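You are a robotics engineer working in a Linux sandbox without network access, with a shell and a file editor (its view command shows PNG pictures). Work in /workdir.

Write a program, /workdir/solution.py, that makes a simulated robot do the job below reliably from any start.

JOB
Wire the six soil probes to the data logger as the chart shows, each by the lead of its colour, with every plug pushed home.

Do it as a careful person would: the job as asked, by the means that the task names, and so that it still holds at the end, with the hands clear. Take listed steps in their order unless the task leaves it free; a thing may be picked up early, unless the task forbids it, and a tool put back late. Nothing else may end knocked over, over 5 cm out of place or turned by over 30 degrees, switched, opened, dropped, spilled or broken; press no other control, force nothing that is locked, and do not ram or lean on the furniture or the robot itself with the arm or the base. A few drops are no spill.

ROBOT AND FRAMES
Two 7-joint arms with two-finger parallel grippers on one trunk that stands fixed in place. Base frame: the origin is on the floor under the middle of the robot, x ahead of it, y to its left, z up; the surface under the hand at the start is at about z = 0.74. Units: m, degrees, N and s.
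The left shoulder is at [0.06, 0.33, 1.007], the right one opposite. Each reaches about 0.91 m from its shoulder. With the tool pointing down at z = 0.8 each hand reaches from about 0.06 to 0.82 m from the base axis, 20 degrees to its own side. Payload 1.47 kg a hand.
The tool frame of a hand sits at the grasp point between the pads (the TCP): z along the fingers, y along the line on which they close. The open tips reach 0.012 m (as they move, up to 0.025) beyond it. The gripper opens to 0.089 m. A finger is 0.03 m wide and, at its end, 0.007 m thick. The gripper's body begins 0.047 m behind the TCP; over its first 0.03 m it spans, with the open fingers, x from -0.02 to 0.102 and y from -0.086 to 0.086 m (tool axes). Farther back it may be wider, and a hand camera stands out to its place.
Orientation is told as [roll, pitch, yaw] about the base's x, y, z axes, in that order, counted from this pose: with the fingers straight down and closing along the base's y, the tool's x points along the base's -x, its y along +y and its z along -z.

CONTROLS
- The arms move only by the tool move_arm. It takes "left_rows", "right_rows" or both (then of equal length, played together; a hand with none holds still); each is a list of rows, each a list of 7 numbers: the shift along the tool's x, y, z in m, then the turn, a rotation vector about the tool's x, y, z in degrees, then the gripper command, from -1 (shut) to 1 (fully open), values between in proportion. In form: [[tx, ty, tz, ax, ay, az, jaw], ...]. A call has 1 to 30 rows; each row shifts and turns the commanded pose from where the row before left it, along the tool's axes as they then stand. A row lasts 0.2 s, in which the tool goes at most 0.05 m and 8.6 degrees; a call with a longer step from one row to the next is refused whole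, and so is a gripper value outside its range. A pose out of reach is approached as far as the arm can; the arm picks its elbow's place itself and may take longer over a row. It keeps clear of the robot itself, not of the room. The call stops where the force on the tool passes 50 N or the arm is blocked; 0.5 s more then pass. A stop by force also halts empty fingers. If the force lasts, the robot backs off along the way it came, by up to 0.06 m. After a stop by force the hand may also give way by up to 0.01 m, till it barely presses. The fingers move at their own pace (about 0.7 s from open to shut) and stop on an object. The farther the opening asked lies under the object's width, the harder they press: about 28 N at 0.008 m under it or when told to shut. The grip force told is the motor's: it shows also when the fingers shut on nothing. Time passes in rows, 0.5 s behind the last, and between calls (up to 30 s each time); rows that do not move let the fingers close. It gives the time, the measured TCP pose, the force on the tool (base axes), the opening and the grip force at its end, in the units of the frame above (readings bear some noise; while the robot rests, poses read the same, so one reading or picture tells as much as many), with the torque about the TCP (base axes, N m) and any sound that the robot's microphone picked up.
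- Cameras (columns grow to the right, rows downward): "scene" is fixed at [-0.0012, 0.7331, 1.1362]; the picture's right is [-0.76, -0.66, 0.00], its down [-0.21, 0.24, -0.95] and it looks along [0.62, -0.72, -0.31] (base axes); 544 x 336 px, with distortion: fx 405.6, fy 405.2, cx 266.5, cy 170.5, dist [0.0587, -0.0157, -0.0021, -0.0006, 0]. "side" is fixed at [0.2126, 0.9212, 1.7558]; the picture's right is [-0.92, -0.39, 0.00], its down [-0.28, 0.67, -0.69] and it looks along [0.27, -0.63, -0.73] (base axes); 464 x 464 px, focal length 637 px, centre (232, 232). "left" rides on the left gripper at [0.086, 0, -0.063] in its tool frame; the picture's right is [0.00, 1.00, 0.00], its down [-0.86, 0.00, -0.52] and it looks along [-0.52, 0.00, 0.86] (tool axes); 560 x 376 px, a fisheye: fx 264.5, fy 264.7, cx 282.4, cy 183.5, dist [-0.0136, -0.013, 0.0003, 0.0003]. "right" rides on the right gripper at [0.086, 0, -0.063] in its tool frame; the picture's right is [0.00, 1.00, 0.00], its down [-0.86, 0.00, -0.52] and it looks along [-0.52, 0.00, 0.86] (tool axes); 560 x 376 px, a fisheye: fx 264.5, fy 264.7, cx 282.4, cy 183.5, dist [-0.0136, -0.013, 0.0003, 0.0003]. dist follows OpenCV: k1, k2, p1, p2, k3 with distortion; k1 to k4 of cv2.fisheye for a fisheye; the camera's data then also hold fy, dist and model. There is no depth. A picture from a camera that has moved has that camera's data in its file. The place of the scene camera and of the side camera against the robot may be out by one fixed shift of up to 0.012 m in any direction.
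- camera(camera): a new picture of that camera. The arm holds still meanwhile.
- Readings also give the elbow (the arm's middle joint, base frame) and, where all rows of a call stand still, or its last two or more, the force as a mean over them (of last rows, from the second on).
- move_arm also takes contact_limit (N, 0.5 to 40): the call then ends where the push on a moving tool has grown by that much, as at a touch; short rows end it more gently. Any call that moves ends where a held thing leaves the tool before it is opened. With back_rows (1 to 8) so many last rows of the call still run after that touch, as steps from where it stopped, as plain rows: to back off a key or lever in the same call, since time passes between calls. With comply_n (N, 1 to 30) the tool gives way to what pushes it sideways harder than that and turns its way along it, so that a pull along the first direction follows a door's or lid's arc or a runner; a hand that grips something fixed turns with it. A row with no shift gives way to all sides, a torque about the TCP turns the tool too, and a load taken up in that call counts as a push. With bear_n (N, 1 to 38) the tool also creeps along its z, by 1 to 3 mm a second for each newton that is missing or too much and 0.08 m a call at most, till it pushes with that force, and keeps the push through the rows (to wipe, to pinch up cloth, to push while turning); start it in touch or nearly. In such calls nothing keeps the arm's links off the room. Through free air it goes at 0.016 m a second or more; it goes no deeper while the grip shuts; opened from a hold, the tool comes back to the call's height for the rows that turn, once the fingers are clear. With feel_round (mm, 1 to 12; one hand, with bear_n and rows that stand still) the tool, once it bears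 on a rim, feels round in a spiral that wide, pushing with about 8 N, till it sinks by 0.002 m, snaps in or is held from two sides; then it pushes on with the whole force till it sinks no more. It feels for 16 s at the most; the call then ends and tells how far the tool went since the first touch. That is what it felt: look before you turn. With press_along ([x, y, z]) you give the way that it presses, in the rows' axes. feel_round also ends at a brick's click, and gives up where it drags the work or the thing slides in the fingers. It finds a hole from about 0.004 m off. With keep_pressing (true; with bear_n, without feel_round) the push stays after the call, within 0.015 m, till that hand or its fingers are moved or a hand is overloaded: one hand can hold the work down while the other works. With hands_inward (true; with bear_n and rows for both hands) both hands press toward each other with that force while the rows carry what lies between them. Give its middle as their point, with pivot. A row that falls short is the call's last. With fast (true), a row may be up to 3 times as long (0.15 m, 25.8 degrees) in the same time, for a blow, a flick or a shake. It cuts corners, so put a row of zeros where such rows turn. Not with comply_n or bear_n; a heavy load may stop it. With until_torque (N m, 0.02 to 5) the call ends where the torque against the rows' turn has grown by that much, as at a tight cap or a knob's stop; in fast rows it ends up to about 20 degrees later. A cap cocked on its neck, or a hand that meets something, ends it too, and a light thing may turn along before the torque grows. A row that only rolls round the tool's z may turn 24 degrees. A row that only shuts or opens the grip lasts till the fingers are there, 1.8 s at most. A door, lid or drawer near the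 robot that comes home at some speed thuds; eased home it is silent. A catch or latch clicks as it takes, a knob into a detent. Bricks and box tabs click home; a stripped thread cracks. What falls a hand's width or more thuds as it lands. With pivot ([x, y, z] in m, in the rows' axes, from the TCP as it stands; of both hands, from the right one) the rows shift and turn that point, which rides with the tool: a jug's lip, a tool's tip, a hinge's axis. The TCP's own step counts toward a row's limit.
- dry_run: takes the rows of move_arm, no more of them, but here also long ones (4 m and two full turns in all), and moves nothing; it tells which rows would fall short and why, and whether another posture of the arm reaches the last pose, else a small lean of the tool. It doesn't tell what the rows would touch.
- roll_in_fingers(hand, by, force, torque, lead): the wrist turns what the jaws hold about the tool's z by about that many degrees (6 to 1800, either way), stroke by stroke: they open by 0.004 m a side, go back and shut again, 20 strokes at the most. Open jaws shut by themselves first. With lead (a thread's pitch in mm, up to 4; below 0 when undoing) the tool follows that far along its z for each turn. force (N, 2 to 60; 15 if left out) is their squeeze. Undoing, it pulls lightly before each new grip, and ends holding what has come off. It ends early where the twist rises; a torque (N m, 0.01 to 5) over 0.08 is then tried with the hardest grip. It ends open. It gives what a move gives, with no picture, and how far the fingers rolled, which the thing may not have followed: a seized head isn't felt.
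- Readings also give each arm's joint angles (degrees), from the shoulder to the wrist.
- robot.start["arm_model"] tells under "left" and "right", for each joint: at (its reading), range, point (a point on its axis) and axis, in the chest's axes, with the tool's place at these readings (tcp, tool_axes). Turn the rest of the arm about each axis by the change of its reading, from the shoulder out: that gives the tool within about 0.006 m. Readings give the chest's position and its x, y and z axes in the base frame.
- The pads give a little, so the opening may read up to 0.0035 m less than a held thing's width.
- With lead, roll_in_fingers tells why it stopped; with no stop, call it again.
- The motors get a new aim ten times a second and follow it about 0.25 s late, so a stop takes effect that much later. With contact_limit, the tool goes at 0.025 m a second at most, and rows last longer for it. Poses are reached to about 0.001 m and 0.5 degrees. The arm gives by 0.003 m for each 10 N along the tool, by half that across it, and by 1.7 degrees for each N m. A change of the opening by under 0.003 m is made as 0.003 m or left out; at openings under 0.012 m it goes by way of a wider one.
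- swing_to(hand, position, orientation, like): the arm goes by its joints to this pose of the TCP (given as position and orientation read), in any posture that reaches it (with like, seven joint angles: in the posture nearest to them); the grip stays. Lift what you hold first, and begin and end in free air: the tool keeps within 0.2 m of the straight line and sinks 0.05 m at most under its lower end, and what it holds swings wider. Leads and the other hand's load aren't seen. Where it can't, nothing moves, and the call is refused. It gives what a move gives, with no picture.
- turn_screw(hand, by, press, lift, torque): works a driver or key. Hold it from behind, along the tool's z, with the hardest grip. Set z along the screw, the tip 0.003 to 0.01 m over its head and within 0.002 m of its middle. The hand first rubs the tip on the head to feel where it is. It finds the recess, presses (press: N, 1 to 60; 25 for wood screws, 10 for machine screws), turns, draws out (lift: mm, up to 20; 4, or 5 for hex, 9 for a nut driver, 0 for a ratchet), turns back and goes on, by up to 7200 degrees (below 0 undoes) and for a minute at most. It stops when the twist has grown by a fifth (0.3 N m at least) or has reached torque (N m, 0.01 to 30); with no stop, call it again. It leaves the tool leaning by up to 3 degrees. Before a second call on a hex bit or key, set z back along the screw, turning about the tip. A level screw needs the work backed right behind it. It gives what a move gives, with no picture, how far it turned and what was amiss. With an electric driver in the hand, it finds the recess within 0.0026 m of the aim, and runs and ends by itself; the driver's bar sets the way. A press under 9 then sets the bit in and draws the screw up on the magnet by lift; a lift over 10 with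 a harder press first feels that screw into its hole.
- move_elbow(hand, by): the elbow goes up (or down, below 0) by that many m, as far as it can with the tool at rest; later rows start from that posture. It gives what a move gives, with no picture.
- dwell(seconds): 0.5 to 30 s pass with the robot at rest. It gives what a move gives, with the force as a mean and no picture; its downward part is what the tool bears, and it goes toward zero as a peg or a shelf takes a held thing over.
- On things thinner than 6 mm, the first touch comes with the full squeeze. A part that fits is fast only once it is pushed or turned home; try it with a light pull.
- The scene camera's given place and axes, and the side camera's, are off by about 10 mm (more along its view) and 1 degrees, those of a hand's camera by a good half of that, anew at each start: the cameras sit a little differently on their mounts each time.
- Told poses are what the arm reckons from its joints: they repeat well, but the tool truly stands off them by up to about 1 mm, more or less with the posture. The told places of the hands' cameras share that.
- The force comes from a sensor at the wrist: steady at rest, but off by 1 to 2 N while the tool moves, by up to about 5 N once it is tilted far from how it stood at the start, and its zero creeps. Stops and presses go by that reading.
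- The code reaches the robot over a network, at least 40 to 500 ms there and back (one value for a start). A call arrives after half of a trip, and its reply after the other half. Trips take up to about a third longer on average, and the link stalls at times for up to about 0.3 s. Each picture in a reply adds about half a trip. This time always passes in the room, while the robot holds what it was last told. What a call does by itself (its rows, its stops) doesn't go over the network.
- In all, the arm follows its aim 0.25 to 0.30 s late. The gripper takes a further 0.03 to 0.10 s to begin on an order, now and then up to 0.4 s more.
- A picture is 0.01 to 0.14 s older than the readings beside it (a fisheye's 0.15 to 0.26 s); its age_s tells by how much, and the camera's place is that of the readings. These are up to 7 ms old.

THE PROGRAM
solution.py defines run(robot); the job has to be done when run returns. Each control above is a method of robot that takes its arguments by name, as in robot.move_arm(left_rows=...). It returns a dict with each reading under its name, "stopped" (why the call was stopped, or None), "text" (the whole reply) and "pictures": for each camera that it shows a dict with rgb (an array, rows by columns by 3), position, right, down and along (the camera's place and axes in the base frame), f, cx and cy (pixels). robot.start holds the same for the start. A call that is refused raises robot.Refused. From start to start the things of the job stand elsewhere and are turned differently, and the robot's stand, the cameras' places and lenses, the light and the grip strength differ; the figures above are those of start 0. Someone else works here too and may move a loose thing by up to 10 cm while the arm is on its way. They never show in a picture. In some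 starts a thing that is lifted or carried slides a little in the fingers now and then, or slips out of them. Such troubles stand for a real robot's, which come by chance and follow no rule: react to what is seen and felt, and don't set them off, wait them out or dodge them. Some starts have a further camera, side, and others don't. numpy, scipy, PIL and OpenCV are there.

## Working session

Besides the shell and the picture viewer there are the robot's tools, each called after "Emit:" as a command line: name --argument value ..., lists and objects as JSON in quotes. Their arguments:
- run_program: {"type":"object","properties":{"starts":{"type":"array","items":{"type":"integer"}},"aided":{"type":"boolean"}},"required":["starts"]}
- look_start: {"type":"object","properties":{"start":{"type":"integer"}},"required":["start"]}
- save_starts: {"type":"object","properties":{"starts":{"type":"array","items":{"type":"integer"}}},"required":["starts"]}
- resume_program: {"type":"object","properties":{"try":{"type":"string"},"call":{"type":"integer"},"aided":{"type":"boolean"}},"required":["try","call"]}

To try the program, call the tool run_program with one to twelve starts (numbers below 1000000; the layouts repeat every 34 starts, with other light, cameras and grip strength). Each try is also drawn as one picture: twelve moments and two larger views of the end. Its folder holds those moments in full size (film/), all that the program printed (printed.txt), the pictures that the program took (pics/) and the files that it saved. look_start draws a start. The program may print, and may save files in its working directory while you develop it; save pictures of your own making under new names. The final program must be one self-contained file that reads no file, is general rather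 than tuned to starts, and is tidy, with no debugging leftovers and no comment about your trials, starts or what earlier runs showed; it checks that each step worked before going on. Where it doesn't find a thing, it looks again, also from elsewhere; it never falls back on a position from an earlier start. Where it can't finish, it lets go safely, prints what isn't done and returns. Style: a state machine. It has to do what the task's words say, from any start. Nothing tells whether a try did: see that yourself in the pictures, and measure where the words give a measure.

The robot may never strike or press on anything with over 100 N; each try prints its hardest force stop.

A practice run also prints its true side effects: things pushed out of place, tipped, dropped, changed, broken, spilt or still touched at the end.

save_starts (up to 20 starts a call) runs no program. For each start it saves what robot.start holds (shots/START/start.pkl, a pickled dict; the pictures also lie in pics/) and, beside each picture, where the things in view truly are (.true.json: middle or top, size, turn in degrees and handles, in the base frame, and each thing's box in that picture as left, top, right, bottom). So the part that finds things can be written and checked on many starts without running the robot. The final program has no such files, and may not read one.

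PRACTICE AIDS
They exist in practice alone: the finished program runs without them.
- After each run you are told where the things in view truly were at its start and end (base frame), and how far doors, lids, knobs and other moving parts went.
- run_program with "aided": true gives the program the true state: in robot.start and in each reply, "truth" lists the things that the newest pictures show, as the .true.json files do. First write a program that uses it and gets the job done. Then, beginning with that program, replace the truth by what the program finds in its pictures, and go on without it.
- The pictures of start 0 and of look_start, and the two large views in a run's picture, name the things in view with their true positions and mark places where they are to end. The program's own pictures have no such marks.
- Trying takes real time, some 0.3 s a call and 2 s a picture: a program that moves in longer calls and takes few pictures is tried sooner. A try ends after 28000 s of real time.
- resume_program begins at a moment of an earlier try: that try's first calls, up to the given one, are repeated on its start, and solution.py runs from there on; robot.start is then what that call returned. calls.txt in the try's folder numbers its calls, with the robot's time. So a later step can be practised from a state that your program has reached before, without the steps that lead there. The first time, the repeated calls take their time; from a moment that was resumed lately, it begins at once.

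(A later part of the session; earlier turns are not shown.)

```bash
cd /workdir && cat src/p7_job.py
```

```text
# ---------------------------------------------------------------- the job

SURVEY_STATIONS = [  # from the logger: back and to the arm's own side; then height, lean and outward yaw
    (0.18, 0.00, 0.95, 45, 0), (0.17, 0.02, 0.92, 20, 25), (0.16, 0.17, 0.93, 35, 20), (0.14, 0.12, 0.92, 0, 10),
    (0.17, 0.13, 0.94, -20, 20), (0.17, 0.03, 0.92, 0, 50), (0.20, 0.03, 0.94, -10, 85)]
TABLE_STATIONS = SURVEY_STATIONS[3:]
STATION_SHIFTS = np.array([[0, 0, 0], [-0.03, 0.05, 0.02], [0.02, -0.04, 0.01]])
PLUG_GAPS = (0.0115, 0.0138)  # what the gripper reads with a barrel, and nothing else, between its pads
STANDOFF = 0.04
PUSHES = (10, 10, 10.5, 11, 11, 11.5, 12, 13, 14)  # newtons
MOST_TROUBLES = 20


class State(Enum):
    SURVEY = auto()    # find the boxes, read the chart, find the plugs
    PLAN = auto()      # choose the next plug, its socket and the arm
    SEARCH = auto()    # look for plugs that are missing
    LOOK = auto()      # see the plug afresh from above
    GRIP = auto()
    CARRY = auto()
    AIM = auto()       # measure the socket and the plug in the hand
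    FEEL = auto()      # find the hole with the pin
    PUSH = auto()
    RELEASE = auto()
    PUT_DOWN = auto()  # lay the plug where it can be gripped better
    RECOVER = auto()
    INSPECT = auto()
    FINISH = auto()
    END = auto()


class Job:
    """The state machine. The method of a state's name does its step and returns the next state."""

    def __init__(self, robot):
        readings = dict(robot.start)
        self.arms = {hand: Arm(robot, hand, readings) for hand in HANDS}
        self.arm = self.arms["left"]  # the arm at work; the other one is parked
        self.middle = np.array([0.62, 0.05, TABLE_Z])  # where the work centres, until the logger is found
        self.bench = self.route = None
        self.held = None  # the plug in the hand's frame
        self.overhead = None  # the last view of the plug from above
        self.unloaded = None  # what the force sensor reads just before the pin touches
        self.failed = None  # the state that ran into the last trouble
        self.troubles = self.searches = 0

    def step(self, state):
        try:
            return getattr(self, state.name.lower())()
        except Trouble as trouble:
            print(f"{state.name}: {trouble}")
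            self.troubles, self.failed = self.troubles + 1, state
            if state is State.FINISH:
                return State.END
            return State.RECOVER if self.troubles < MOST_TROUBLES else State.FINISH

    # ------------------------------------------------------------ looking about

    def engage(self, arm, posture, place, axes, rest=0):
        """Brings an empty hand to a pose in free air, with the other hand out of its way."""
        if arm is not self.arm:
            self.arm.park(parking(self.arm.side, self.middle))
            self.arm = arm
        arm.adopt(posture, place, axes)
        arm.travel(place, axes, rest)

    def tour(self, arm, stations, shift):
        """The views from these stations."""
        for back, aside, z, lean, yaw in stations:
            place = at_height(self.middle + [-back, arm.side * aside, 0], z) + shift
            least = arm.side * arm.model.azimuth(place) + (45 if arm.hand == "right" else 30) * DEG
            axes = attitude(arm.side * max(yaw * DEG, least), lean * DEG)
            place = arm.model.within_reach(place, axes)
            if arm is self.arm and back != stations[0][0]:
                arm.travel(place, axes, rest=3)
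            else:
                self.engage(arm, ELBOW_UP[arm.hand], place, axes, rest=3)
            yield arm.look()

    def find_the_boxes(self):
        arm, boxes, views = self.arms["right"], {}, []
        for x, y in ((0.45, 0.04), (0.43, 0.14), (0.45, -0.06), (0.39, 0.08), (0.50, 0.0)):
            self.engage(arm, ELBOW_UP["right"], np.array([x, y, 1.0]), attitude(0, 45 * DEG), rest=3)
            views.append(arm.look())
            loggers = find_boxes(views[-1], "logger")
            if loggers:
                self.middle = boxes.setdefault(LOGGER, loggers[0]).middle
                for planter in find_boxes(views[-1], "planter"):
                    boxes.setdefault(LOGGER + (1 if planter.middle[1] < self.middle[1] else -1), planter)
            if len(boxes) == 3:
                return [boxes[i] for i in range(3)], views
        raise Trouble("the logger and the planters are not all in sight")

    def survey(self):
        boxes, chart_views = self.find_the_boxes()
        shift = STATION_SHIFTS[self.troubles % len(STATION_SHIFTS)]
        tours = {hand: list(self.tour(arm, SURVEY_STATIONS, shift)) for hand, arm in self.arms.items()}
        views = chart_views + tours["right"] + tours["left"]
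        boxes, mounts, misses = calibrate(views, boxes)
        if np.median(np.concatenate(misses)) > 0.6:
            raise Trouble("the views of the sockets don't agree")
        points = table_grid(boxes)[::4, ::4]
        for hand, arm in self.arms.items():
            table = np.vstack([view.sample(points)[open_table(view, points, boxes)] for view in tours[hand]])
            arm.mount, arm.grey = mounts[hand], np.median(np.log(table + 6), 0)
        for view in views:
            view.grey = self.arms[view.hand].grey
        for box in boxes:
            box.labels = learn_labels(views, box)
        sockets = read_chart(chart_views + [tour[0] for tour in tours.values()], boxes)
        if sockets is None:
            raise Trouble("the chart can't be read")
        self.bench = Bench(self.arms, boxes, sockets)
        plugs = [plug for tour in tours.values() for view in tour[-len(TABLE_STATIONS):]
                 for plug in self.bench.update(view)]
        self.bench.front = min([plug.middle[0] for plug in plugs if plug.score > 0.85], default=self.bench.front)
        return State.PLAN

    def search(self):
        if self.searches >= 2 * len(STATION_SHIFTS):
            return State.FINISH
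        arm = self.arm if self.searches % 2 == 0 else self.arms[HANDS[self.arm.hand == HANDS[0]]]
        shift = STATION_SHIFTS[self.searches // 2]
        self.searches += 1
        for view in self.tour(arm, TABLE_STATIONS, shift):
            if self.bench.update(view):
                break
        return State.PLAN

    def track(self, view, number):
        """Measures a box's place anew. Returns how far it has moved."""
        box, filled = self.bench.boxes[number], self.bench.filled(number)
        found = track_box(view, box, filled) or track_box(view, search_box(view, box), filled)
        if found is None:
            raise Trouble(f"the sockets of a {box.kind} are not in sight")
        self.bench.boxes[number] = found
        return norm(found.sockets - box.sockets).max()

    # ------------------------------------------------------------ from the table into a socket

    def plan(self):
        if all(socket.done for socket in self.bench.sockets):
            return State.INSPECT
        move = self.bench.next_move()
        if move is None:
            return State.SEARCH
        self.bench.setbacks[move[0].colour] += 1
        self.route = self.bench.route(*move)
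        return State.LOOK

    def look(self):
        bench, route = self.bench, self.route
        place, axes = bench.grip_pose(route.plug, route.grip)
        self.engage(route.arm, route.posture, at_height(place, TRAVEL_Z), axes, rest=3)
        bench.stance = route.arm, route.posture
        if abs(self.arm.gap - GRIP_GAP) > 0.002:
            self.arm.set_gap(GRIP_GAP)
        self.overhead = self.arm.look()
        bench.forget(route.plug)
        plugs = [plug for plug in bench.update(self.overhead)
                 if plug.colour == route.plug.colour and norm(plug.middle - route.plug.middle) < 0.02]
        if not plugs:
            return State.PLAN
        plug = fit_plug([self.overhead], plugs[0], np.array([0.01, 0.01, 0.0005, 0.3, 0.02]))
        self.route = bench.route(plug, route.socket)
        same_way = bench.stance == (self.route.arm, self.route.posture) and abs(wrap(plug.yaw - route.plug.yaw)) < 0.5
        return State.GRIP if same_way else State.LOOK

    def grip(self):
        bench, route, arm = self.bench, self.route, self.arm
        place, axes = bench.grip_pose(route.plug, route.grip)
        arm.move((at_height(place, TRAVEL_Z), axes), (place + 0.1 * UP, axes))
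        arm.move((place + 0.04 * UP, axes), rest=2, contact_limit=6)
        plug = fit_plug([self.overhead, arm.look()], route.plug, np.array([0.005, 0.005, 0.001, 0.2, 0.05]))
        if plug.score < 0.5 or norm(plug.middle - route.plug.middle) > 0.006:
            raise Trouble(f"the {plug.colour} plug is not where it was")
        plug = bench.resting(plug)
        place, axes = bench.grip_pose(plug, route.grip)
        arm.move((place + 0.018 * UP, axes), contact_limit=6)
        if not arm.feel_toward(place + 0.006 * UP, 4, 0.002):
            arm.feel_toward(place - 0.003 * UP, 4, 0.0008)
        arm.shift(0.0007 * UP)
        if arm.place[2] - place[2] > 0.006:
            raise Trouble(f"the fingers don't get down beside the {plug.colour} plug")
        arm.set_gap(0)
        if arm.gap > PLUG_GAPS[1]:
            arm.set_gap(GRIP_GAP)
            arm.move((place + 0.0045 * UP, axes))
            arm.set_gap(0)
        bench.forget(plug)
        held = plug.seen_from(arm.place, hand_frame(arm.axes))
        self.held = replace(held, middle=held.middle * [1, 0, 1], yaw=0.0)
        if not PLUG_GAPS[0] < arm.gap < PLUG_GAPS[1]:
            raise Trouble(f"the fingers don't hold the {plug.colour} plug alone")
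        self.first_sight = self.see_held(arm.look())
        return State.CARRY if route.spot is None else State.PUT_DOWN

    def see_held(self, view):
        """The plug as the view shows it between the fingers, in the hand's frame."""
        place, frame = self.arm.place, hand_frame(self.arm.axes)
        expected = self.held.seen_from(-place @ frame, frame.T)
        return fit_plug([view], expected, np.array([0.005, 0.001, 0.001, 0.03, 0.1])).seen_from(place, frame)

    def socket_pose(self, depth):
        return self.bench.socket_pose(self.route.socket, self.held, self.route.roll, depth)

    def carry(self):
        self.arm.move(*self.bench.carry_path(self.arm.pose, self.socket_pose(-STANDOFF)), rest=3, contact_limit=6)
        return State.AIM

    def aim(self):
        view = self.arm.look()
        if self.track(view, self.route.socket.box) > 0.015:
            return State.CARRY
        sight = self.see_held(view)
        print("  held", self.held.middle * 1000, self.held.rise / DEG, "first", self.first_sight.middle * 1000, self.first_sight.rise / DEG, self.first_sight.score, "now", sight.middle * 1000, sight.rise / DEG, sight.score)
        return State.FEEL

    def feel(self):
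        arm, inward = self.arm, self.bench.boxes[self.route.socket.box].inward
        before, axes = self.socket_pose(-0.004)
        arm.move((before, axes), rest=2, contact_limit=6)
        self.unloaded = arm.force
        for width in (3, 6):
            arm.press(inward, 5, rest=3, feel_round=width)
            print("  depth", (arm.place - before) @ inward - 0.004, (arm.place - before) @ np.cross(inward, UP), (arm.place - before)[2])
            if (arm.place - before) @ inward > 0.0105:
                return State.PUSH
            arm.move((before, axes))
        raise Trouble(f"the {self.held.colour} plug doesn't find its socket")

    def push(self):
        """Pushes till the plug snaps home. Twisted to and fro, it goes in with less force than would shift the box."""
        arm, box = self.arm, self.bench.boxes[self.route.socket.box]
        start, arm.heard = arm.place, ""
        pin = start + hand_frame(arm.axes) @ self.held.tip
        for force in PUSHES:
            load = arm.force - self.unloaded
            ease = (load @ box.across) * box.across + (load[2] - (force - 7)) * UP
            arm.twist(pin, box.inward, force - self.unloaded @ box.inward, np.clip(ease / 3500, -0.001, 0.001))
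            print("  push", force, (arm.place - start) * 1000, arm.force - self.unloaded)
            if "snap" in arm.heard:
                return State.RELEASE
            if (arm.place - start) @ box.inward > 0.0095:
                break
        raise Trouble(f"the {self.route.socket.colour} plug doesn't go home")

    def release(self):
        bench, arm, socket = self.bench, self.arm, self.route.socket
        arm.set_gap(GRIP_GAP)
        self.held, socket.done, self.searches = None, True, 0
        bench.setbacks[socket.colour] = 0
        inward = bench.boxes[socket.box].inward
        arm.aim = arm.pose
        arm.move((arm.place - 0.003 * inward, arm.axes), (arm.place + 0.04 * UP - 0.02 * inward, arm.axes), rest=2)
        self.track(arm.look(), socket.box)
        return State.PLAN

    # ------------------------------------------------------------ setbacks and the end

    def put_down(self):
        bench, arm, spot = self.bench, self.arm, self.route.spot
        place, axes = bench.grip_pose(spot, self.route.grip)
        arm.move(*bench.carry_path(arm.pose, (place + 0.015 * UP, axes)), contact_limit=6)
        arm.feel_toward(place + 0.001 * UP, 3, 0.001)
        arm.set_gap(GRIP_GAP)
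        self.held = None
        bench.loose[spot.colour].insert(0, replace(spot, score=1.0, crowding=0.0))
        self.route = bench.route(bench.loose[spot.colour][0], self.route.socket)
        return State.LOOK

    def recover(self):
        """Lays down what the hand still holds, and looks at the table again."""
        bench, arm, route = self.bench, self.arm, self.route
        if self.held is not None and arm.gap > 0.008:
            if bench.box_distance(arm.place) < 0.05 and arm.place[2] > bench.table_z + SOCKET_HEIGHT:
                arm.play(arm.steps((arm.place - 0.03 * bench.boxes[route.socket.box].inward, arm.axes)), contact_limit=8)
            if self.failed not in (State.PUT_DOWN, State.RECOVER):
                plug = replace(route.plug, middle=at_height(arm.place, route.plug.middle[2]), yaw=attitude_angles(arm.axes)[0])
                relay = bench.relay_route(plug, route.socket, [(0, arm, route.posture, route.grip, arm.pose)])
                self.route = replace(route, spot=relay.spot if relay else route.plug)
                return State.PUT_DOWN
            arm.feel_toward(at_height(arm.place, bench.table_z + FINGER_DEPTH), 4, 0.002)
        self.held = None
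        if arm.gap < GRIP_GAP - 0.002:
            arm.set_gap(GRIP_GAP)
        arm.rise()
        if bench is None:
            return State.SURVEY
        bench.update(arm.look())
        return State.PLAN

    def inspect(self):
        return State.FINISH

    def finish(self):
        arm = self.arm
        arm.set_gap(GRIP_GAP)
        arm.park(parking(arm.side, self.middle))
        if self.bench is None:
            print("Not done: no probe is wired.")
        else:
            for socket in self.bench.sockets:
                if not socket.done:
                    print(f"Not done: the {socket.colour} lead is not plugged into its {self.bench.boxes[socket.box].kind}.")
        return State.END


def run(robot):
    job, state = Job(robot), State.SURVEY
    while state is not State.END:
        state = job.step(state)
```

```bash
cd /workdir && cat src/p5_arm.py src/p6_plan.py
```

```text
# ---------------------------------------------------------------- the arms

FULL_GAP = 0.0888
TRAVEL_Z = 0.93
TWIST = (6, 6, -6, -6, -6, -6, 6, 6)  # degrees a row


@dataclass(frozen=True)
class Posture:
    """A side for the elbow: its swivel, the span that counts as this side, and joint angles in degrees."""
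    swivel: float
    span: tuple
    joints: tuple


ELBOW_IN = Posture(-60 * DEG, (-85 * DEG, -42 * DEG), (106, 52, -98, 106, 50, 86))
ELBOW_UP = {  # the right elbow never goes outward, as the wall is close on that side
    "right": Posture(-25 * DEG, (-42 * DEG, -14 * DEG), (107, 18, -83, 110, 19, 68)),
    "left": Posture(10 * DEG, (-6 * DEG, 35 * DEG), (25, 5, 5, 111, 0, 66)),
}


class Kinematics:
    """Where the elbow and the wrist stand for a pose of the tool.

    The swivel tells the elbow's place round the line from shoulder to wrist: 0 is on top, below 0 inward.
    """

    def __init__(self, start, hand):
        model = start["arm_model"][hand]
        points, axes = np.array(model["point"]), unit(np.array(model["axis"]))
        self.side = 1 if hand == "left" else -1
        self.shoulder = points[0] + start["chest position"]
        self.upper_arm, self.forearm = norm(points[3] - points[0]), norm(points[4] - points[3])
        self.crank = np.arccos(abs(unit(points[4] - points[3]) @ axes[4]))
        self.hand_length = abs((model["tcp"] - points[4]) @ axes[6])
        self.hand_offset = norm(np.cross(model["tcp"] - points[4], axes[6]))

    def azimuth(self, place):
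        return np.arctan2(place[1] - self.shoulder[1], place[0] - self.shoulder[0])

    def solve(self, place, axes, swivel):
        """The last joint's angle, the distance from shoulder to wrist, and the elbow's place."""
        fingers = axes[:, 2]
        top = place - self.hand_length * fingers - self.shoulder
        offset = unit(top)
        for _ in range(8):
            wrist = top - self.hand_offset * offset
            line, stretch = unit(wrist), norm(wrist)
            outward = unit(np.array([-line[1], line[0], 0]))
            bulge = np.cos(swivel) * np.cross(line, outward) + np.sin(swivel) * self.side * outward
            bend = np.arccos(np.clip((stretch ** 2 + self.forearm ** 2 - self.upper_arm ** 2)
                                     / (2 * stretch * self.forearm), -1, 1))
            ahead = np.cos(bend + self.crank) * line - np.sin(bend + self.crank) * bulge
            offset = unit(ahead - (ahead @ fingers) * fingers)
        elbow = self.shoulder + wrist - self.forearm * (np.cos(bend) * line - np.sin(bend) * bulge)
        return -self.side * np.arctan2(offset @ axes[:, 1], -offset @ axes[:, 0]) % (2 * np.pi) - np.pi, stretch, elbow

    def within_reach(self, place, axes):
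        """The place, drawn in toward the shoulder as far as it takes to get there with ease."""
        inward = unit(at_height(self.shoulder - place, 0))
        while self.solve(place, axes, 0)[1] > 0.6:
            place = place + 0.01 * inward
        return place

    def whole_turns(self, start, start_joint, goal, goal_joint):
        """The whole turns that the wrist's stop adds to the short way from one pose to another."""
        short_way = wrap(attitude_angles(goal[1])[0] - attitude_angles(start[1])[0])
        sweep = self.azimuth(goal[0]) - self.azimuth(start[0])
        return round((self.side * (goal_joint - start_joint) + sweep - short_way) / (2 * np.pi))


class Arm:
    """One arm with its gripper and camera. `readings` is shared by both arms and kept up to date."""

    def __init__(self, robot, hand, readings):
        self.robot, self.hand, self.readings = robot, hand, readings
        self.model = Kinematics(robot.start, hand)
        self.side = self.model.side
        self.jaw = 1.0
        self.mount, self.grey = np.zeros(6), np.zeros(3)
        self.heard = ""
        self.aim = self.pose  # the commanded pose; the measured one scatters round it

    def _read(self, name):
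        return np.array(self.readings[f"{self.hand}_{name}"], float)

    @property
    def place(self):
        return self._read("position")

    @property
    def axes(self):
        return Rotation.from_euler("xyz", self._read("orientation"), degrees=True).as_matrix() @ FINGERS_DOWN

    @property
    def pose(self):
        return self.place, self.axes

    @property
    def joints(self):
        return np.radians(self._read("joint angles"))

    @property
    def swivel(self):
        pose, elbow = self.pose, self._read("elbow")
        return min(np.arange(-100, 90, 5) * DEG, key=lambda swivel: norm(self.model.solve(*pose, swivel)[2] - elbow))

    @property
    def force(self):
        return self._read("contact_force")

    @property
    def gap(self):
        return float(self._read("finger_gap"))

    def _call(self, control, **arguments):
        """Returns whether the control ran to its end."""
        try:
            reply = control(**arguments)
        except self.robot.Refused as refusal:
            raise Trouble(f"the {self.hand} arm refused a move ({refusal})") from refusal
        self.readings.update(reply)
        self.heard += "".join(line for line in reply["text"].splitlines() if line.startswith("heard"))
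        return not reply["stopped"]

    def play(self, steps, rest=0, **options):
        """Runs steps (shift and turn in the tool's axes), then rests. False if it was stopped."""
        rows = [[*map(float, step), self.jaw] for step in [*steps, *np.zeros((rest, 6))]]
        ended = all(self._call(self.robot.move_arm, **{f"{self.hand}_rows": rows[i:i + 30]}, **options)
                    for i in range(0, len(rows), 30))
        place, axes = self.aim
        for step in steps:
            place, axes = place + axes @ step[:3], axes @ Rotation.from_rotvec(step[3:], degrees=True).as_matrix()
        trust = 0.25 if ended and self.is_at(place, axes, 0.002) else 1.0
        turn = Rotation.from_matrix(self.axes @ axes.T).as_rotvec()
        self.aim = place + trust * (self.place - place), Rotation.from_rotvec(trust * turn).as_matrix() @ axes
        return ended

    def steps(self, *poses, stride=0.04, turns=0):
        """Steps through the poses. Each turn goes the short way, the first plus so many whole turns."""
        place, angles, steps = self.aim[0], attitude_angles(self.aim[1]), []
        for goal, axes in poses:
            change = wrap(attitude_angles(axes) - angles) + [2 * np.pi * turns, 0, 0]
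            count = int(max(1, np.ceil(norm(goal - place) / stride), np.ceil(np.abs(change).sum() / (8.4 * DEG))))
            for i in range(count):
                before, after = (attitude(*(angles + change * k / count)) for k in (i, i + 1))
                steps.append([*(goal - place) @ before / count,
                              *Rotation.from_matrix(before.T @ after).as_rotvec(degrees=True)])
            place, angles, turns = goal, angles + change, 0
        return steps

    def is_at(self, place, axes, within=0.006):
        return norm(self.place - place) < within and Rotation.from_matrix(self.axes.T @ axes).magnitude() < 3 * DEG

    def move(self, *poses, stride=0.04, turns=0, rest=0, **options):
        """Goes through the poses and checks that it got to the last."""
        if not self.play(self.steps(*poses, stride=stride, turns=turns), rest, **options):
            raise Trouble(f"the {self.hand} arm was stopped on its way")
        if not self.is_at(*poses[-1]):
            self.play(self.steps(poses[-1], stride=stride), rest, **options)
        if not self.is_at(*poses[-1]):
            raise Trouble(f"the {self.hand} arm fell short of its goal")

    def feel_toward(self, place, force, stride):
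        """Creeps toward a place. Returns whether it touched something on the way."""
        return not self.play(self.steps((place, self.aim[1]), stride=stride), contact_limit=force)

    def shift(self, by, **options):
        self.move((self.aim[0] + by, self.aim[1]), **options)

    def press(self, along, force, **options):
        """Pushes along a direction with a force, as told by the sensor."""
        self.play(options.pop("steps", []), bear_n=float(force), press_along=(along @ self.axes).tolist(), **options)
        self.aim = self.pose

    def twist(self, point, along, force, ease):
        """Pushes along a line through the point while it turns to and fro about that line.

        `ease` shifts the hand across the line meanwhile.
        """
        axes = self.axes
        steps = [[*ease @ axes / len(TWIST), *angle * along @ axes] for angle in TWIST]
        self.press(along, force, steps=steps, pivot=((point - self.place) @ axes).tolist())

    def set_gap(self, gap):
        self.jaw = 2 * gap / FULL_GAP - 1
        self.play([], rest=1)

    def rise(self):
        if self.place[2] < TRAVEL_Z - 0.02:
            self.move((at_height(self.place, TRAVEL_Z), self.axes))

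    def travel(self, place, axes, rest=0):
        """Takes the empty hand to a pose in free air, turning the way that its wrist allows."""
        self.rise()
        self.move((place, axes), turns=self.turns_to(place, axes, self.swivel), rest=rest)

    def turns_to(self, place, axes, swivel):
        last_joint = self.model.solve(place, axes, swivel)[0]
        return self.model.whole_turns(self.pose, self.joints[6], (place, axes), last_joint)

    def take_posture(self, posture, last_joint):
        """Swings the empty hand to a place in free air where the elbow can change sides."""
        self.rise()
        place = np.array([0.48, 0.08 * self.side, 0.98])
        last_joint = np.clip(last_joint, -135 * DEG, 135 * DEG)
        turn = last_joint - self.model.solve(place, attitude(0), posture.swivel)[0]
        axes, like = attitude(self.side * turn), [*posture.joints, last_joint / DEG]
        orientation = Rotation.from_matrix(axes @ FINGERS_DOWN).as_euler("xyz", degrees=True)
        if not self._call(self.robot.swing_to, hand=self.hand, position=place.tolist(),
                          orientation=orientation.tolist(), like=[float(angle) for angle in like]):
            self.aim = self.pose
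            raise Trouble(f"the {self.hand} arm was stopped in a swing")
        self.aim = place, axes

    def adopt(self, posture, place, axes):
        """Puts the elbow on the posture's side, unless it is there, for work at this pose."""
        if not posture.span[0] <= self.swivel <= posture.span[1]:
            self.take_posture(posture, self.model.solve(place, axes, posture.swivel)[0])

    def park(self, place):
        """Takes the empty hand out of the other's way. The right elbow goes inward, away from the wall."""
        axes = attitude(self.model.azimuth(place) - self.side * np.sign(self.joints[6]) * 45 * DEG)
        if self.hand == "right":
            self.adopt(ELBOW_IN, place, axes)
        self.travel(place, axes)

    def look(self):
        return View(self.robot.camera(camera=self.hand)["pictures"][self.hand], self.hand, self.mount, self.grey)


# ---------------------------------------------------------------- what is where, and what to do next

GRIP_GAP = 0.022
CARRY_HEIGHT = 0.09
CATCH_TRAVEL = 0.005  # the last part of the way into a socket, which takes a firm push
FINGER_DEPTH = 0.0245
FINGER_HALF_WIDTH = 0.015
FINGER_TIPS = np.array([[x, y, FINGER_DEPTH] for x in np.linspace(-0.016, 0.016, 9) for y in (-0.018, -0.011, 0.011, 0.018)])
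GRIPPER_SECTIONS = np.array([  # tool z, least and greatest x, half width
    [0.0245, -0.016, 0.016, 0.018], [0.011, -0.016, 0.016, 0.025], [-0.018, -0.016, 0.016, 0.027],
    [-0.032, -0.014, 0.014, 0.044], [-0.043, -0.007, 0.007, 0.062], [-0.05, -0.007, 0.007, 0.062],
    [-0.045, -0.024, 0.024, 0.048], [-0.065, -0.026, 0.026, 0.053], [-0.085, -0.028, 0.028, 0.05],
    [-0.105, -0.03, 0.03, 0.049], [-0.085, -0.055, -0.03, 0.018], [-0.05, 0.075, 0.108, 0.016]])
GRIPPER_HULL = np.array([[x, y, z] for z, low, high, half in GRIPPER_SECTIONS
                         for x in np.linspace(low, high, 3) for y in np.linspace(-half, half, 5)])
# Grips: lean and roll in degrees, and how many millimetres the barrel's middle lies ahead of the pads' middle.
# A firm grip lets the barrel's front stand out, so that it can be pushed home.
FIRM_GRIPS = [(7, 0, 9), (7, 7, 9), (7, -7, 9), (12, 0, 9), (7, 12, 9), (7, -12, 9)]
SLIGHT_GRIPS = [(0, roll, ahead) for roll in (0, 7, -7, 12, -12, 16, -16, 20, -20, 25, -25)
                for ahead in (9, -5, 18, -16, 23)]
SOCKET_ROLLS = (0, 7, -7, 14, -14)


def hand_frame(axes):
    """The tool's axes named like the base's: x toward the held plug's pin, z up."""
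    return axes @ FINGERS_DOWN


def parking(side, middle):
    """Where the hand of this side waits while the other one works round the middle."""
    return np.array([0.33, np.clip(middle[1] + 0.4 * side, -0.38, 0.56), 0.97])


@dataclass
class Route:
    """A way to take a plug into a socket or, with a spot, to a better place on the table."""
    arm: Arm
    posture: Posture
    plug: Plug
    grip: tuple
    socket: Socket
    cost: float
    roll: float = 0.0
    spot: Plug = None


class Bench:
    """The boxes, the sockets and the loose plugs as last seen, and the routes that they allow."""

    def __init__(self, arms, boxes, sockets):
        self.arms, self.boxes, self.sockets = arms, boxes, sockets
        self.table_z = np.mean([box.middle[2] for box in boxes]) - SOCKET_HEIGHT
        self.loose = {colour: [] for colour in HUES}
        self.setbacks = dict.fromkeys(HUES, 0)
        self.points = table_grid(boxes)
        self.room = np.zeros(self.points.shape[:2])
        self.front = boxes[LOGGER].middle[0]  # the table reaches at least this far toward the robot
        self.stance = None  # the arm at work and its posture

    def place_of(self, socket):
        return self.boxes[socket.box].sockets[socket.number]

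    def seated(self, socket):
        """The plug as it stands when it is home in the socket."""
        box = self.boxes[socket.box]
        return Plug(socket.colour, self.place_of(socket) - BARREL_HALF * box.inward, box.yaw)

    def resting(self, plug):
        """A loose plug as it can lie: flat on the table, unless it was clearly seen to lie on something."""
        rise = plug.rise if abs(plug.rise) > 4 * DEG else 0.0
        lowest = self.table_z + BARREL_RADIUS + BARREL_HALF * abs(np.sin(rise))
        return replace(plug, middle=at_height(plug.middle, max(plug.middle[2], lowest)), rise=rise)

    def empty(self, colour):
        return [socket for socket in self.sockets if socket.colour == colour and not socket.done]

    def filled(self, box):
        return [socket.number for socket in self.sockets if socket.box == box and socket.done]

    def box_distance(self, points):
        return np.min([box.distance(points) for box in self.boxes], 0)

    def update(self, view):
        """Notes the plugs and the free room that the view shows. Returns the plugs."""
        points, visible = self.points, open_table(view, self.points, self.boxes)
        rays = unit(points - view.place)
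        for socket in self.sockets:
            if socket.done:
                visible &= sum(self.seated(socket).outline(view.place, rays, 0.001)) < 0.1
        maps = {name: image * visible for name, image in colour_maps(view, points, MAP_STEP).items()}
        found = [plug for colour in HUES if self.empty(colour) for plug in find_plugs(maps, points, MAP_STEP, colour)]
        for colour, plugs in self.loose.items():
            plugs = [replace(plug, score=0.98 * plug.score) for plug in plugs]
            self.loose[colour] = distinct(plugs + [plug for plug in found if plug.colour == colour])[:2]
        bare = visible & (sum(maps.values()) < 0.6) & (np.log(view.sample(points).max(2) + 6) > view.grey.max() - 1)
        for plug in found:
            bare &= norm(points - plug.tip) > 0.003
        bare = cv2.morphologyEx(bare.astype(np.uint8), cv2.MORPH_CLOSE, np.ones((2, 2), np.uint8))
        self.room = cv2.distanceTransform(bare, cv2.DIST_L2, 3) * MAP_STEP
        return found

    def forget(self, plug):
        self.loose[plug.colour] = [other for other in self.loose[plug.colour]
                                   if norm(other.middle - plug.middle) > 0.0125]

    def grip_pose(self, plug, grip):
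        """The pose round a lying plug in which the fingers just touch the table."""
        lean, roll, ahead = grip
        axes = attitude(plug.yaw, lean * DEG, roll * DEG)
        line = plug.middle + ahead / 1000 * axes[:, 0]
        return line + axes[:, 2] * (self.table_z - (FINGER_TIPS @ axes[2]).min() - line[2]) / axes[2, 2], axes

    def socket_pose(self, socket, held, roll, depth):
        """The pose that puts the tip of a held plug this deep into the socket."""
        box = self.boxes[socket.box]
        axes = attitude(box.yaw, -held.rise, roll)
        return self.place_of(socket) + depth * box.inward - hand_frame(axes) @ held.tip, axes

    def clearance(self, place, axes):
        """How far the gripper stays from the boxes and from the plugs in them."""
        hull = place + GRIPPER_HULL @ axes.T
        return min([self.box_distance(hull).min()]
                   + [self.seated(socket).distance(hull).min() - 0.002 for socket in self.sockets if socket.done])

    def finger_room(self, plug, place, axes):
        """How far the fingers stay from the other loose plugs when they come down round this one."""
        tips = place + FINGER_TIPS @ axes.T
        tips[:, 2] = plug.middle[2]
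        return min([other.distance(tips).min() for plugs in self.loose.values() for other in plugs
                    if 0.01 < norm(other.middle - plug.middle) < 0.07 and other.score > 0.6], default=1.0)

    def last_joint(self, arm, posture, place, axes):
        """The last joint's angle at a pose, or None where the arm can't well get there."""
        angle, stretch, elbow = arm.model.solve(place, axes, posture.swivel)
        middle = self.boxes[LOGGER].middle
        apart = min(norm((point - parking(-arm.side, middle))[:2]) for point in (place, place + 0.08 * axes[:, 0]))
        if 0.24 < stretch < 0.627 and -158 * DEG < angle < 165 * DEG and apart > 0.19 and elbow[1] > middle[1] - 0.42:
            return angle
        return None

    def link(self, arm, posture, start, goal):
        """The whole turns that the arm needs between two poses, or None where it can't join them."""
        joints = [self.last_joint(arm, posture, *pose) for pose in (start, goal)]
        return None if None in joints else arm.model.whole_turns(start, joints[0], goal, joints[1])

    def takes(self, plug, grips, least_room=-1.0):
        """The ways to take hold of a plug, the cheapest first: cost, arm, posture, grip and pose."""
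        takes = []
        for grip in grips:
            pose = self.grip_pose(plug, grip)
            room = self.finger_room(plug, *pose)
            if room > least_room and self.clearance(*pose) > 0.004:
                cost = 0.002 * (grip[0] + abs(grip[1]) + abs(grip[2] - 9)) + 20 * max(0, 0.002 - room)
                takes += [(cost + 0.008 * ((arm, posture) != self.stance), arm, posture, grip, pose)
                          for arm in self.arms.values() for posture in (ELBOW_UP[arm.hand], ELBOW_IN)
                          if self.last_joint(arm, posture, *pose) is not None]
        return sorted(takes, key=lambda take: take[0])

    def direct_routes(self, plug, socket):
        """The routes that take the plug straight to the socket, the cheapest first."""
        routes = []
        for cost, arm, posture, grip, pose in self.takes(plug, FIRM_GRIPS, 0.0005):
            held = plug.seen_from(pose[0], hand_frame(pose[1]))
            for roll in np.radians(SOCKET_ROLLS):
                home = self.socket_pose(socket, held, roll, PIN_LENGTH + 0.008)
                if self.link(arm, posture, pose, home) == 0:
                    strain = max(0, abs(self.last_joint(arm, posture, *home)) / DEG - 145)
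                    routes.append(Route(arm, posture, plug, grip, socket, cost + 0.15 * abs(roll) + strain / 1000, roll))
                    break
        return sorted(routes, key=lambda route: route.cost)

    def relay_route(self, plug, socket, takes):
        """A route by one of the takes to a free spot from which the plug can go straight to the socket."""
        points, room = self.points[::16, ::16].reshape(-1, 3), self.room[::16, ::16].ravel()
        usable = (self.box_distance(points) > 0.085) & (points[:, 0] > self.front) & (room > 0.008)
        for other in self.sockets:
            if other.colour == plug.colour and other.done:
                usable &= norm(points - self.place_of(other)) < 0.42
        spots = [(norm(point - plug.middle) + 0.04 * abs(turn) + 8 * max(0, 0.032 - free),
                  replace(plug, middle=point, yaw=wrap(plug.yaw + turn), rise=0.0))
                 for point, free in zip(points[usable], room[usable]) for turn in np.arange(-150, 151, 30) * DEG]
        for effort, spot in sorted(spots, key=lambda entry: entry[0])[:500]:
            for cost, arm, posture, grip, pose in takes[:4]:
                if self.link(arm, posture, pose, self.grip_pose(spot, grip)) == 0:
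                    if self.direct_routes(spot, socket):
                        return Route(arm, posture, plug, grip, socket, cost + effort, spot=spot)
                    break
        return None

    def route(self, plug, socket):
        routes = self.direct_routes(plug, socket)
        route = routes[0] if routes else self.relay_route(plug, socket, self.takes(plug, SLIGHT_GRIPS))
        if route is None:
            raise Trouble(f"no hand can get at a {plug.colour} plug")
        return route

    def carry_path(self, start, goal):
        """Poses that take a held plug from one pose to another, low over the table and round the boxes."""
        angles = attitude_angles(start[1])
        turn = wrap(attitude_angles(goal[1]) - angles)
        poses = [(start[0] + 0.03 * UP, start[1])]
        for share in np.linspace(0, 1, 7):
            place = at_height(start[0] + share * (goal[0] - start[0]), self.table_z + CARRY_HEIGHT)
            axes = attitude(*(angles + share * turn))
            while self.box_distance(place) < 0.085 or self.clearance(place, axes) < 0.01:
                place = place - 0.005 * self.boxes[LOGGER].inward
            poses.append((place, axes))
        return poses + [goal]

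    def hindrance(self, plug, socket):
        """How much a lead in this socket would be in the way of picking up the other plugs."""
        box = self.boxes[socket.box]
        offsets = [other.middle - self.place_of(socket) for plugs in self.loose.values()
                   for other in plugs if other is not plug and self.empty(other.colour)]
        return sum(ramp(abs(offset @ box.across), 0.05, 0.025) * ramp(-offset @ box.inward, 0.16, 0.06)
                   for offset in offsets)

    def next_move(self):
        """The plug and the socket to go for next: first what lies near the boxes and free of other leads."""
        moves = []
        for colour, plugs in self.loose.items():
            sockets = self.empty(colour)
            plugs = plugs[:len(sockets)]
            effort = [[min([route.cost for route in self.direct_routes(plug, socket)], default=0.15)
                       for socket in sockets] for plug in plugs]
            for i, j in np.ndindex(len(plugs), len(sockets)):
                plug, socket = plugs[i], sockets[j]
                regret = effort[i][j] + effort[1 - i][1 - j] - effort[i][1 - j] - effort[1 - i][j] if len(plugs) > 1 else 0
                moves.append((min(self.box_distance(plug.middle), 0.16) + max(regret, 0) + 0.03 * len(sockets)
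                              + 0.15 * self.hindrance(plug, socket) + 0.5 * plug.crowding + 0.03 * self.setbacks[colour]
                              + 0.05 * norm(self.place_of(socket) - plug.middle), plug, socket))
        return min(moves, key=lambda move: move[0])[1:] if moves else None
```

```bash
cd /workdir && cat src/p1_geometry.py src/p2_sockets.py
```

```text
"""Wires six soil probes to a data logger as the chart behind the logger shows.

The hand cameras find the sockets, the chart and the plugs. A state machine then takes one plug
after the other from the table, feels it into its socket and pushes it home.
Lengths are in metres and angles in radians, unless they are said to be in degrees.
"""
from dataclasses import dataclass, field, replace
from enum import Enum, auto

import cv2
import numpy as np
from scipy.ndimage import maximum_filter
from scipy.optimize import least_squares, linear_sum_assignment
from scipy.spatial.transform import Rotation
from scipy.special import expit

UP = np.array([0.0, 0.0, 1.0])
DEG = np.pi / 180
HANDS = ("right", "left")
FINGERS_DOWN = np.diag([-1.0, 1.0, -1.0])


class Trouble(Exception):
    """A step did not work."""


# ---------------------------------------------------------------- geometry

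def wrap(angle):
    return (angle + np.pi) % (2 * np.pi) - np.pi


def norm(v):
    return np.linalg.norm(v, axis=-1)


def unit(v):
    return v / norm(v)[..., None]


def heading(yaw, rise=0.0):
    return np.array([np.cos(yaw) * np.cos(rise), np.sin(yaw) * np.cos(rise), np.sin(rise)])


def at_height(point, z):
    return np.array([point[0], point[1], z])


def grid(origin, right, down, columns, rows):
    return origin + columns[None, :, None] * right + rows[:, None, None] * down


def attitude(yaw, lean=0.0, roll=0.0):
    """Tool axes: the fingers lean toward the heading, and the whole is rolled about the heading."""
    return Rotation.from_euler("ZXY", [yaw, roll, -lean]).as_matrix() @ FINGERS_DOWN


def attitude_angles(axes):
    yaw, roll, pitch = Rotation.from_matrix(axes @ FINGERS_DOWN).as_euler("ZXY")
    return np.array([yaw, -pitch, roll])


class View:
    """A picture of a fisheye hand camera, with the camera's place."""

    def __init__(self, picture, hand, mount, grey=None):
        self.hand, self.grey = hand, grey
        self.rgb = np.asarray(picture["rgb"])
        self.focal = np.array([picture["f"], picture.get("fy", picture["f"])])
        self.centre = np.array([picture["cx"], picture["cy"]])
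        self.dist = np.array(picture["dist"], float)
        self.told_place = np.array(picture["position"], float)
        self.told_axes = np.column_stack([picture["right"], picture["down"], picture["along"]])
        self.remount(mount)

    def remount(self, mount):
        """Corrects the told place by a shift and a turn in the camera's own axes."""
        self.place = self.told_place + self.told_axes @ mount[:3]
        self.axes = self.told_axes @ Rotation.from_rotvec(mount[3:]).as_matrix()

    def _bent(self, angle):
        return angle * np.polyval([*self.dist[3::-1], 1.0], angle ** 2)

    def pixel(self, points):
        local = (points - self.place) @ self.axes
        radius = norm(local[..., :2]) + 1e-12
        scale = self._bent(np.arctan2(radius, local[..., 2])) / radius
        return local[..., :2] * scale[..., None] * self.focal + self.centre

    def ray(self, pixels):
        offset = (pixels - self.centre) / self.focal
        radius = angle = norm(offset) + 1e-12
        for _ in range(6):
            angle = angle + radius - self._bent(angle)
        sideways = offset * (np.sin(angle) / radius)[..., None]
        return np.concatenate([sideways, np.cos(angle)[..., None]], -1) @ self.axes.T

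    def shows(self, points, margin=6):
        pixels = self.pixel(points)
        inside = (pixels > margin) & (pixels < np.array(self.rgb.shape[1::-1]) - margin)
        return inside.all(-1) & (norm((pixels - self.centre) / self.focal) < 1.0)

    def sample(self, points, image=None):
        pixels = self.pixel(points).astype(np.float32)
        image = self.rgb if image is None else image
        return cv2.remap(image.astype(np.float32), pixels[..., 0], pixels[..., 1], cv2.INTER_LINEAR)


# ---------------------------------------------------------------- the logger and the planters

TABLE_Z = 0.74
SOCKET_HEIGHT = 0.045
LABEL_HEIGHT = 0.022  # over the socket
FACE_STEP = 0.0005
LOGGER = 1  # the boxes are listed from left to right


@dataclass
class Box:
    """The logger or a planter: its socket row's middle, and the yaw of the way into the sockets."""
    kind: str
    middle: np.ndarray
    yaw: float
    labels: list = field(default_factory=list)

    SHAPES = {  # sockets, their pitch, and the width, depth and height over all
        "logger": (6, 0.045, 0.285, 0.11, 0.088),
        "planter": (3, 0.070, 0.200, 0.11, 0.135),
    }

    @property
    def inward(self):
        return heading(self.yaw)

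    @property
    def across(self):
        return heading(self.yaw - np.pi / 2)

    @property
    def sockets(self):
        count, pitch = self.SHAPES[self.kind][:2]
        return self.middle + np.outer((np.arange(count) - (count - 1) / 2) * pitch, self.across)

    @property
    def marks(self):
        """The sockets, then their labels."""
        return np.vstack([self.sockets, self.sockets + LABEL_HEIGHT * UP])

    def moved(self, change):
        return replace(self, middle=self.middle + change[:3], yaw=self.yaw + change[3])

    def face(self, centre, half):
        """A square grid of points on the face."""
        span = np.arange(-round(half / FACE_STEP), round(half / FACE_STEP) + 1) * FACE_STEP
        return grid(centre, self.across, -UP, span, span)

    def distance(self, points):
        """How far the points are from the box; below zero inside it."""
        size = np.array(self.SHAPES[self.kind][2:])
        centre = self.middle + self.inward * size[1] / 2 + UP * (size[2] / 2 - SOCKET_HEIGHT)
        beyond = np.abs((points - centre) @ np.column_stack([self.across, self.inward, UP])) - size / 2
        return norm(np.maximum(beyond, 0)) + np.minimum(beyond.max(-1), 0)


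def likeness(image, model):
    match = cv2.matchTemplate(image.astype(np.float32), model.astype(np.float32), cv2.TM_CCOEFF_NORMED)
    return np.pad(np.nan_to_num(match), len(model) // 2)


def ring_likeness(patch, kind, step):
    """How much each place of a head-on picture of a box's face looks like a socket's ring."""
    half = round(0.0105 / step)
    radius = np.hypot(*np.mgrid[-half:half + 1, -half:half + 1]) * step
    ring, hole = (expit((r - radius) / 0.0007) for r in (0.008, 0.0026))
    if kind == "logger":
        image, model = patch.mean(2) / (patch.mean() + 1), ring - hole
    else:
        log = np.log(patch + 8)
        image = np.dstack([log[..., 0] - log[..., 2], 0.6 * log[..., 0]])
        model = np.dstack([ring - 0.6 * hole, -0.2 * ring - 0.6 * hole])
    return likeness(image, model)


def find_boxes(view, kind):
    """All boxes of a kind whose whole socket row is in view, the clearest first."""
    z = TABLE_Z + SOCKET_HEIGHT
    rings = []
    for x in np.arange(view.place[0] + 0.1, 0.88, 0.04):
        points = grid(np.array([x, view.place[1], z]), heading(-np.pi / 2), -UP,
                      np.arange(-0.5, 0.5, 0.001), np.arange(-0.04, 0.04, 0.001))
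        match = ring_likeness(view.sample(points), kind, 0.001)
        for peak in zip(*np.nonzero((match > 0.62) & (match == maximum_filter(match, 9)))):
            ray = points[peak] - view.place
            place = view.place + ray * (z - view.place[2]) / ray[2]
            if abs(place[0] - x) < 0.03:
                rings.append((match[peak], place))
    scores, places = [], []
    for score, place in sorted(rings, key=lambda ring: -ring[0]):
        if all(norm(place - other) > 0.008 for other in places):
            scores.append(score)
            places.append(place)
    count, pitch = Box.SHAPES[kind][:2]
    found = []
    for first in places:
        for last in places:
            span = last - first
            yaw = np.arctan2(span[0], -span[1])
            if abs(norm(span) / (pitch * (count - 1)) - 1) < 0.1 and abs(yaw) < 45 * DEG:
                misses = norm(np.linspace(first, last, count)[:, None] - np.array(places))
                if misses.min(1).max() < 0.006:
                    found.append((np.take(scores, misses.argmin(1)).mean(), Box(kind, (first + last) / 2, yaw)))
    return [box for _, box in sorted(found, key=lambda entry: -entry[0])]


def find_mark(view, box, place, reach, label=None):
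    """The pixel of the socket ring, or of the given label, within reach of its expected place, or None."""
    ray = place - view.place
    if not view.shows(place) or unit(ray) @ box.inward < 0.4 or norm(ray) > 0.6:
        return None
    points = box.face(place, reach + 0.0125)
    patch = view.sample(points)
    match = ring_likeness(patch, box.kind, FACE_STEP) if label is None else likeness(patch.mean(2), label)
    i, j = np.unravel_index(match.argmax(), match.shape)
    if match[i, j] < (0.72 if label is None else 0.82) or match[i - 1:i + 2, j - 1:j + 2].min() <= 0:
        return None
    down, right = ((a - c) / (2 * (a - 2 * b + c) - 1e-9)
                   for a, b, c in (match[i - 1:i + 2, j], match[i, j - 1:j + 2]))
    return view.pixel(points[i, j] + FACE_STEP * (right * box.across - down * UP))


def find_marks(view, box, reach, filled=()):
    """The numbers and the pixels of those of the box's marks that the view shows."""
    models = [None] * len(box.sockets) + box.labels
    pixels = [None if i in filled else find_mark(view, box, place, reach, model)
              for i, (place, model) in enumerate(zip(box.marks, models))]
    seen = [i for i, pixel in enumerate(pixels) if pixel is not None]
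    return seen, np.array([pixels[i] for i in seen]).reshape(-1, 2)


def learn_labels(views, box):
    """Pictures of the labels over the sockets, which stay in sight when the sockets are filled."""
    labels = []
    for socket in box.sockets:
        patches = [view.sample(box.face(socket + LABEL_HEIGHT * UP, 0.012)).mean(2)
                   for view in views if find_mark(view, box, socket, 0.002) is not None]
        if not patches:
            raise Trouble(f"a socket of a {box.kind} is not in sight")
        labels.append(np.median([(patch - patch.mean()) / (patch.std() + 1) for patch in patches], 0))
    return labels


def track_box(view, box, filled):
    """The box where the view shows it, if that is near where it was. Else None."""
    change = np.zeros(4)

    def misses(change):
        return view.pixel(box.moved(change).marks[seen]) - pixels

    for reach in (0.014, 0.004):
        seen, pixels = find_marks(view, box.moved(change), reach, filled)
        if len(seen) < 2:
            return None
        change = least_squares(lambda x: np.r_[misses(x).ravel() / 0.4, x / [0.01, 0.01, 0.0005, 0.02]],
                               change, loss="soft_l1", x_scale=0.001).x
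    return box.moved(change) if np.median(norm(misses(change))) < 1.2 else None


def search_box(view, box):
    """The box at the place round about where its row of labels fits best."""
    best, found = 0, box
    offsets = np.round((box.sockets - box.middle) @ box.across * 1000).astype(int)
    sideways = np.arange(-0.27, 0.27, 0.001)
    for ahead in np.arange(-0.12, 0.121, 0.005):
        for turn in np.arange(-30, 31, 6) * DEG:
            guess = box.moved([*ahead * box.inward, turn])
            strip = view.sample(grid(guess.middle + LABEL_HEIGHT * UP, guess.across, -UP, sideways,
                                     np.arange(-0.015, 0.0151, 0.001))).mean(2)
            match = sum(np.roll(likeness(strip, label[::2, ::2]).max(0), -offset)
                        for label, offset in zip(box.labels, offsets))
            if match.max() > best:
                best, found = match.max(), guess.moved([*sideways[match.argmax()] * guess.across, 0])
    return found


def calibrate(views, boxes):
    """Fits the boxes' places and the cameras' mounts to all views.

    Returns the boxes, the mounts by hand, and for each view the misses of its rings in pixels.
    """
    def unpack(x):
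        mounts = dict(zip(HANDS, x[:12].reshape(2, 6)))
        for view in views:
            view.remount(mounts[view.hand])
        return [box.moved(change) for box, change in zip(boxes, x[12:].reshape(-1, 4))], mounts

    def misses(x):
        sockets = [box.sockets for box in unpack(x)[0]]
        return [np.vstack([view.pixel(row[seen]) - pixels for row, (seen, pixels) in zip(sockets, found)])
                for view, found in zip(views, rings)]

    def residuals(x):
        return np.r_[np.vstack(misses(x)).ravel() / 0.4, x[:12] / np.tile(np.repeat([0.006, 0.012], 3), 2),
                     x[12:] / 0.05]

    x = np.zeros(12 + 4 * len(boxes))
    for reach in (0.016, 0.006, 0.003):
        fitted = unpack(x)[0]
        rings = [[find_marks(view, box, reach) for box in fitted] for view in views]
        x = least_squares(residuals, x, loss="cauchy", x_scale=0.001).x
    return *unpack(x), [norm(miss) for miss in misses(x)]
```

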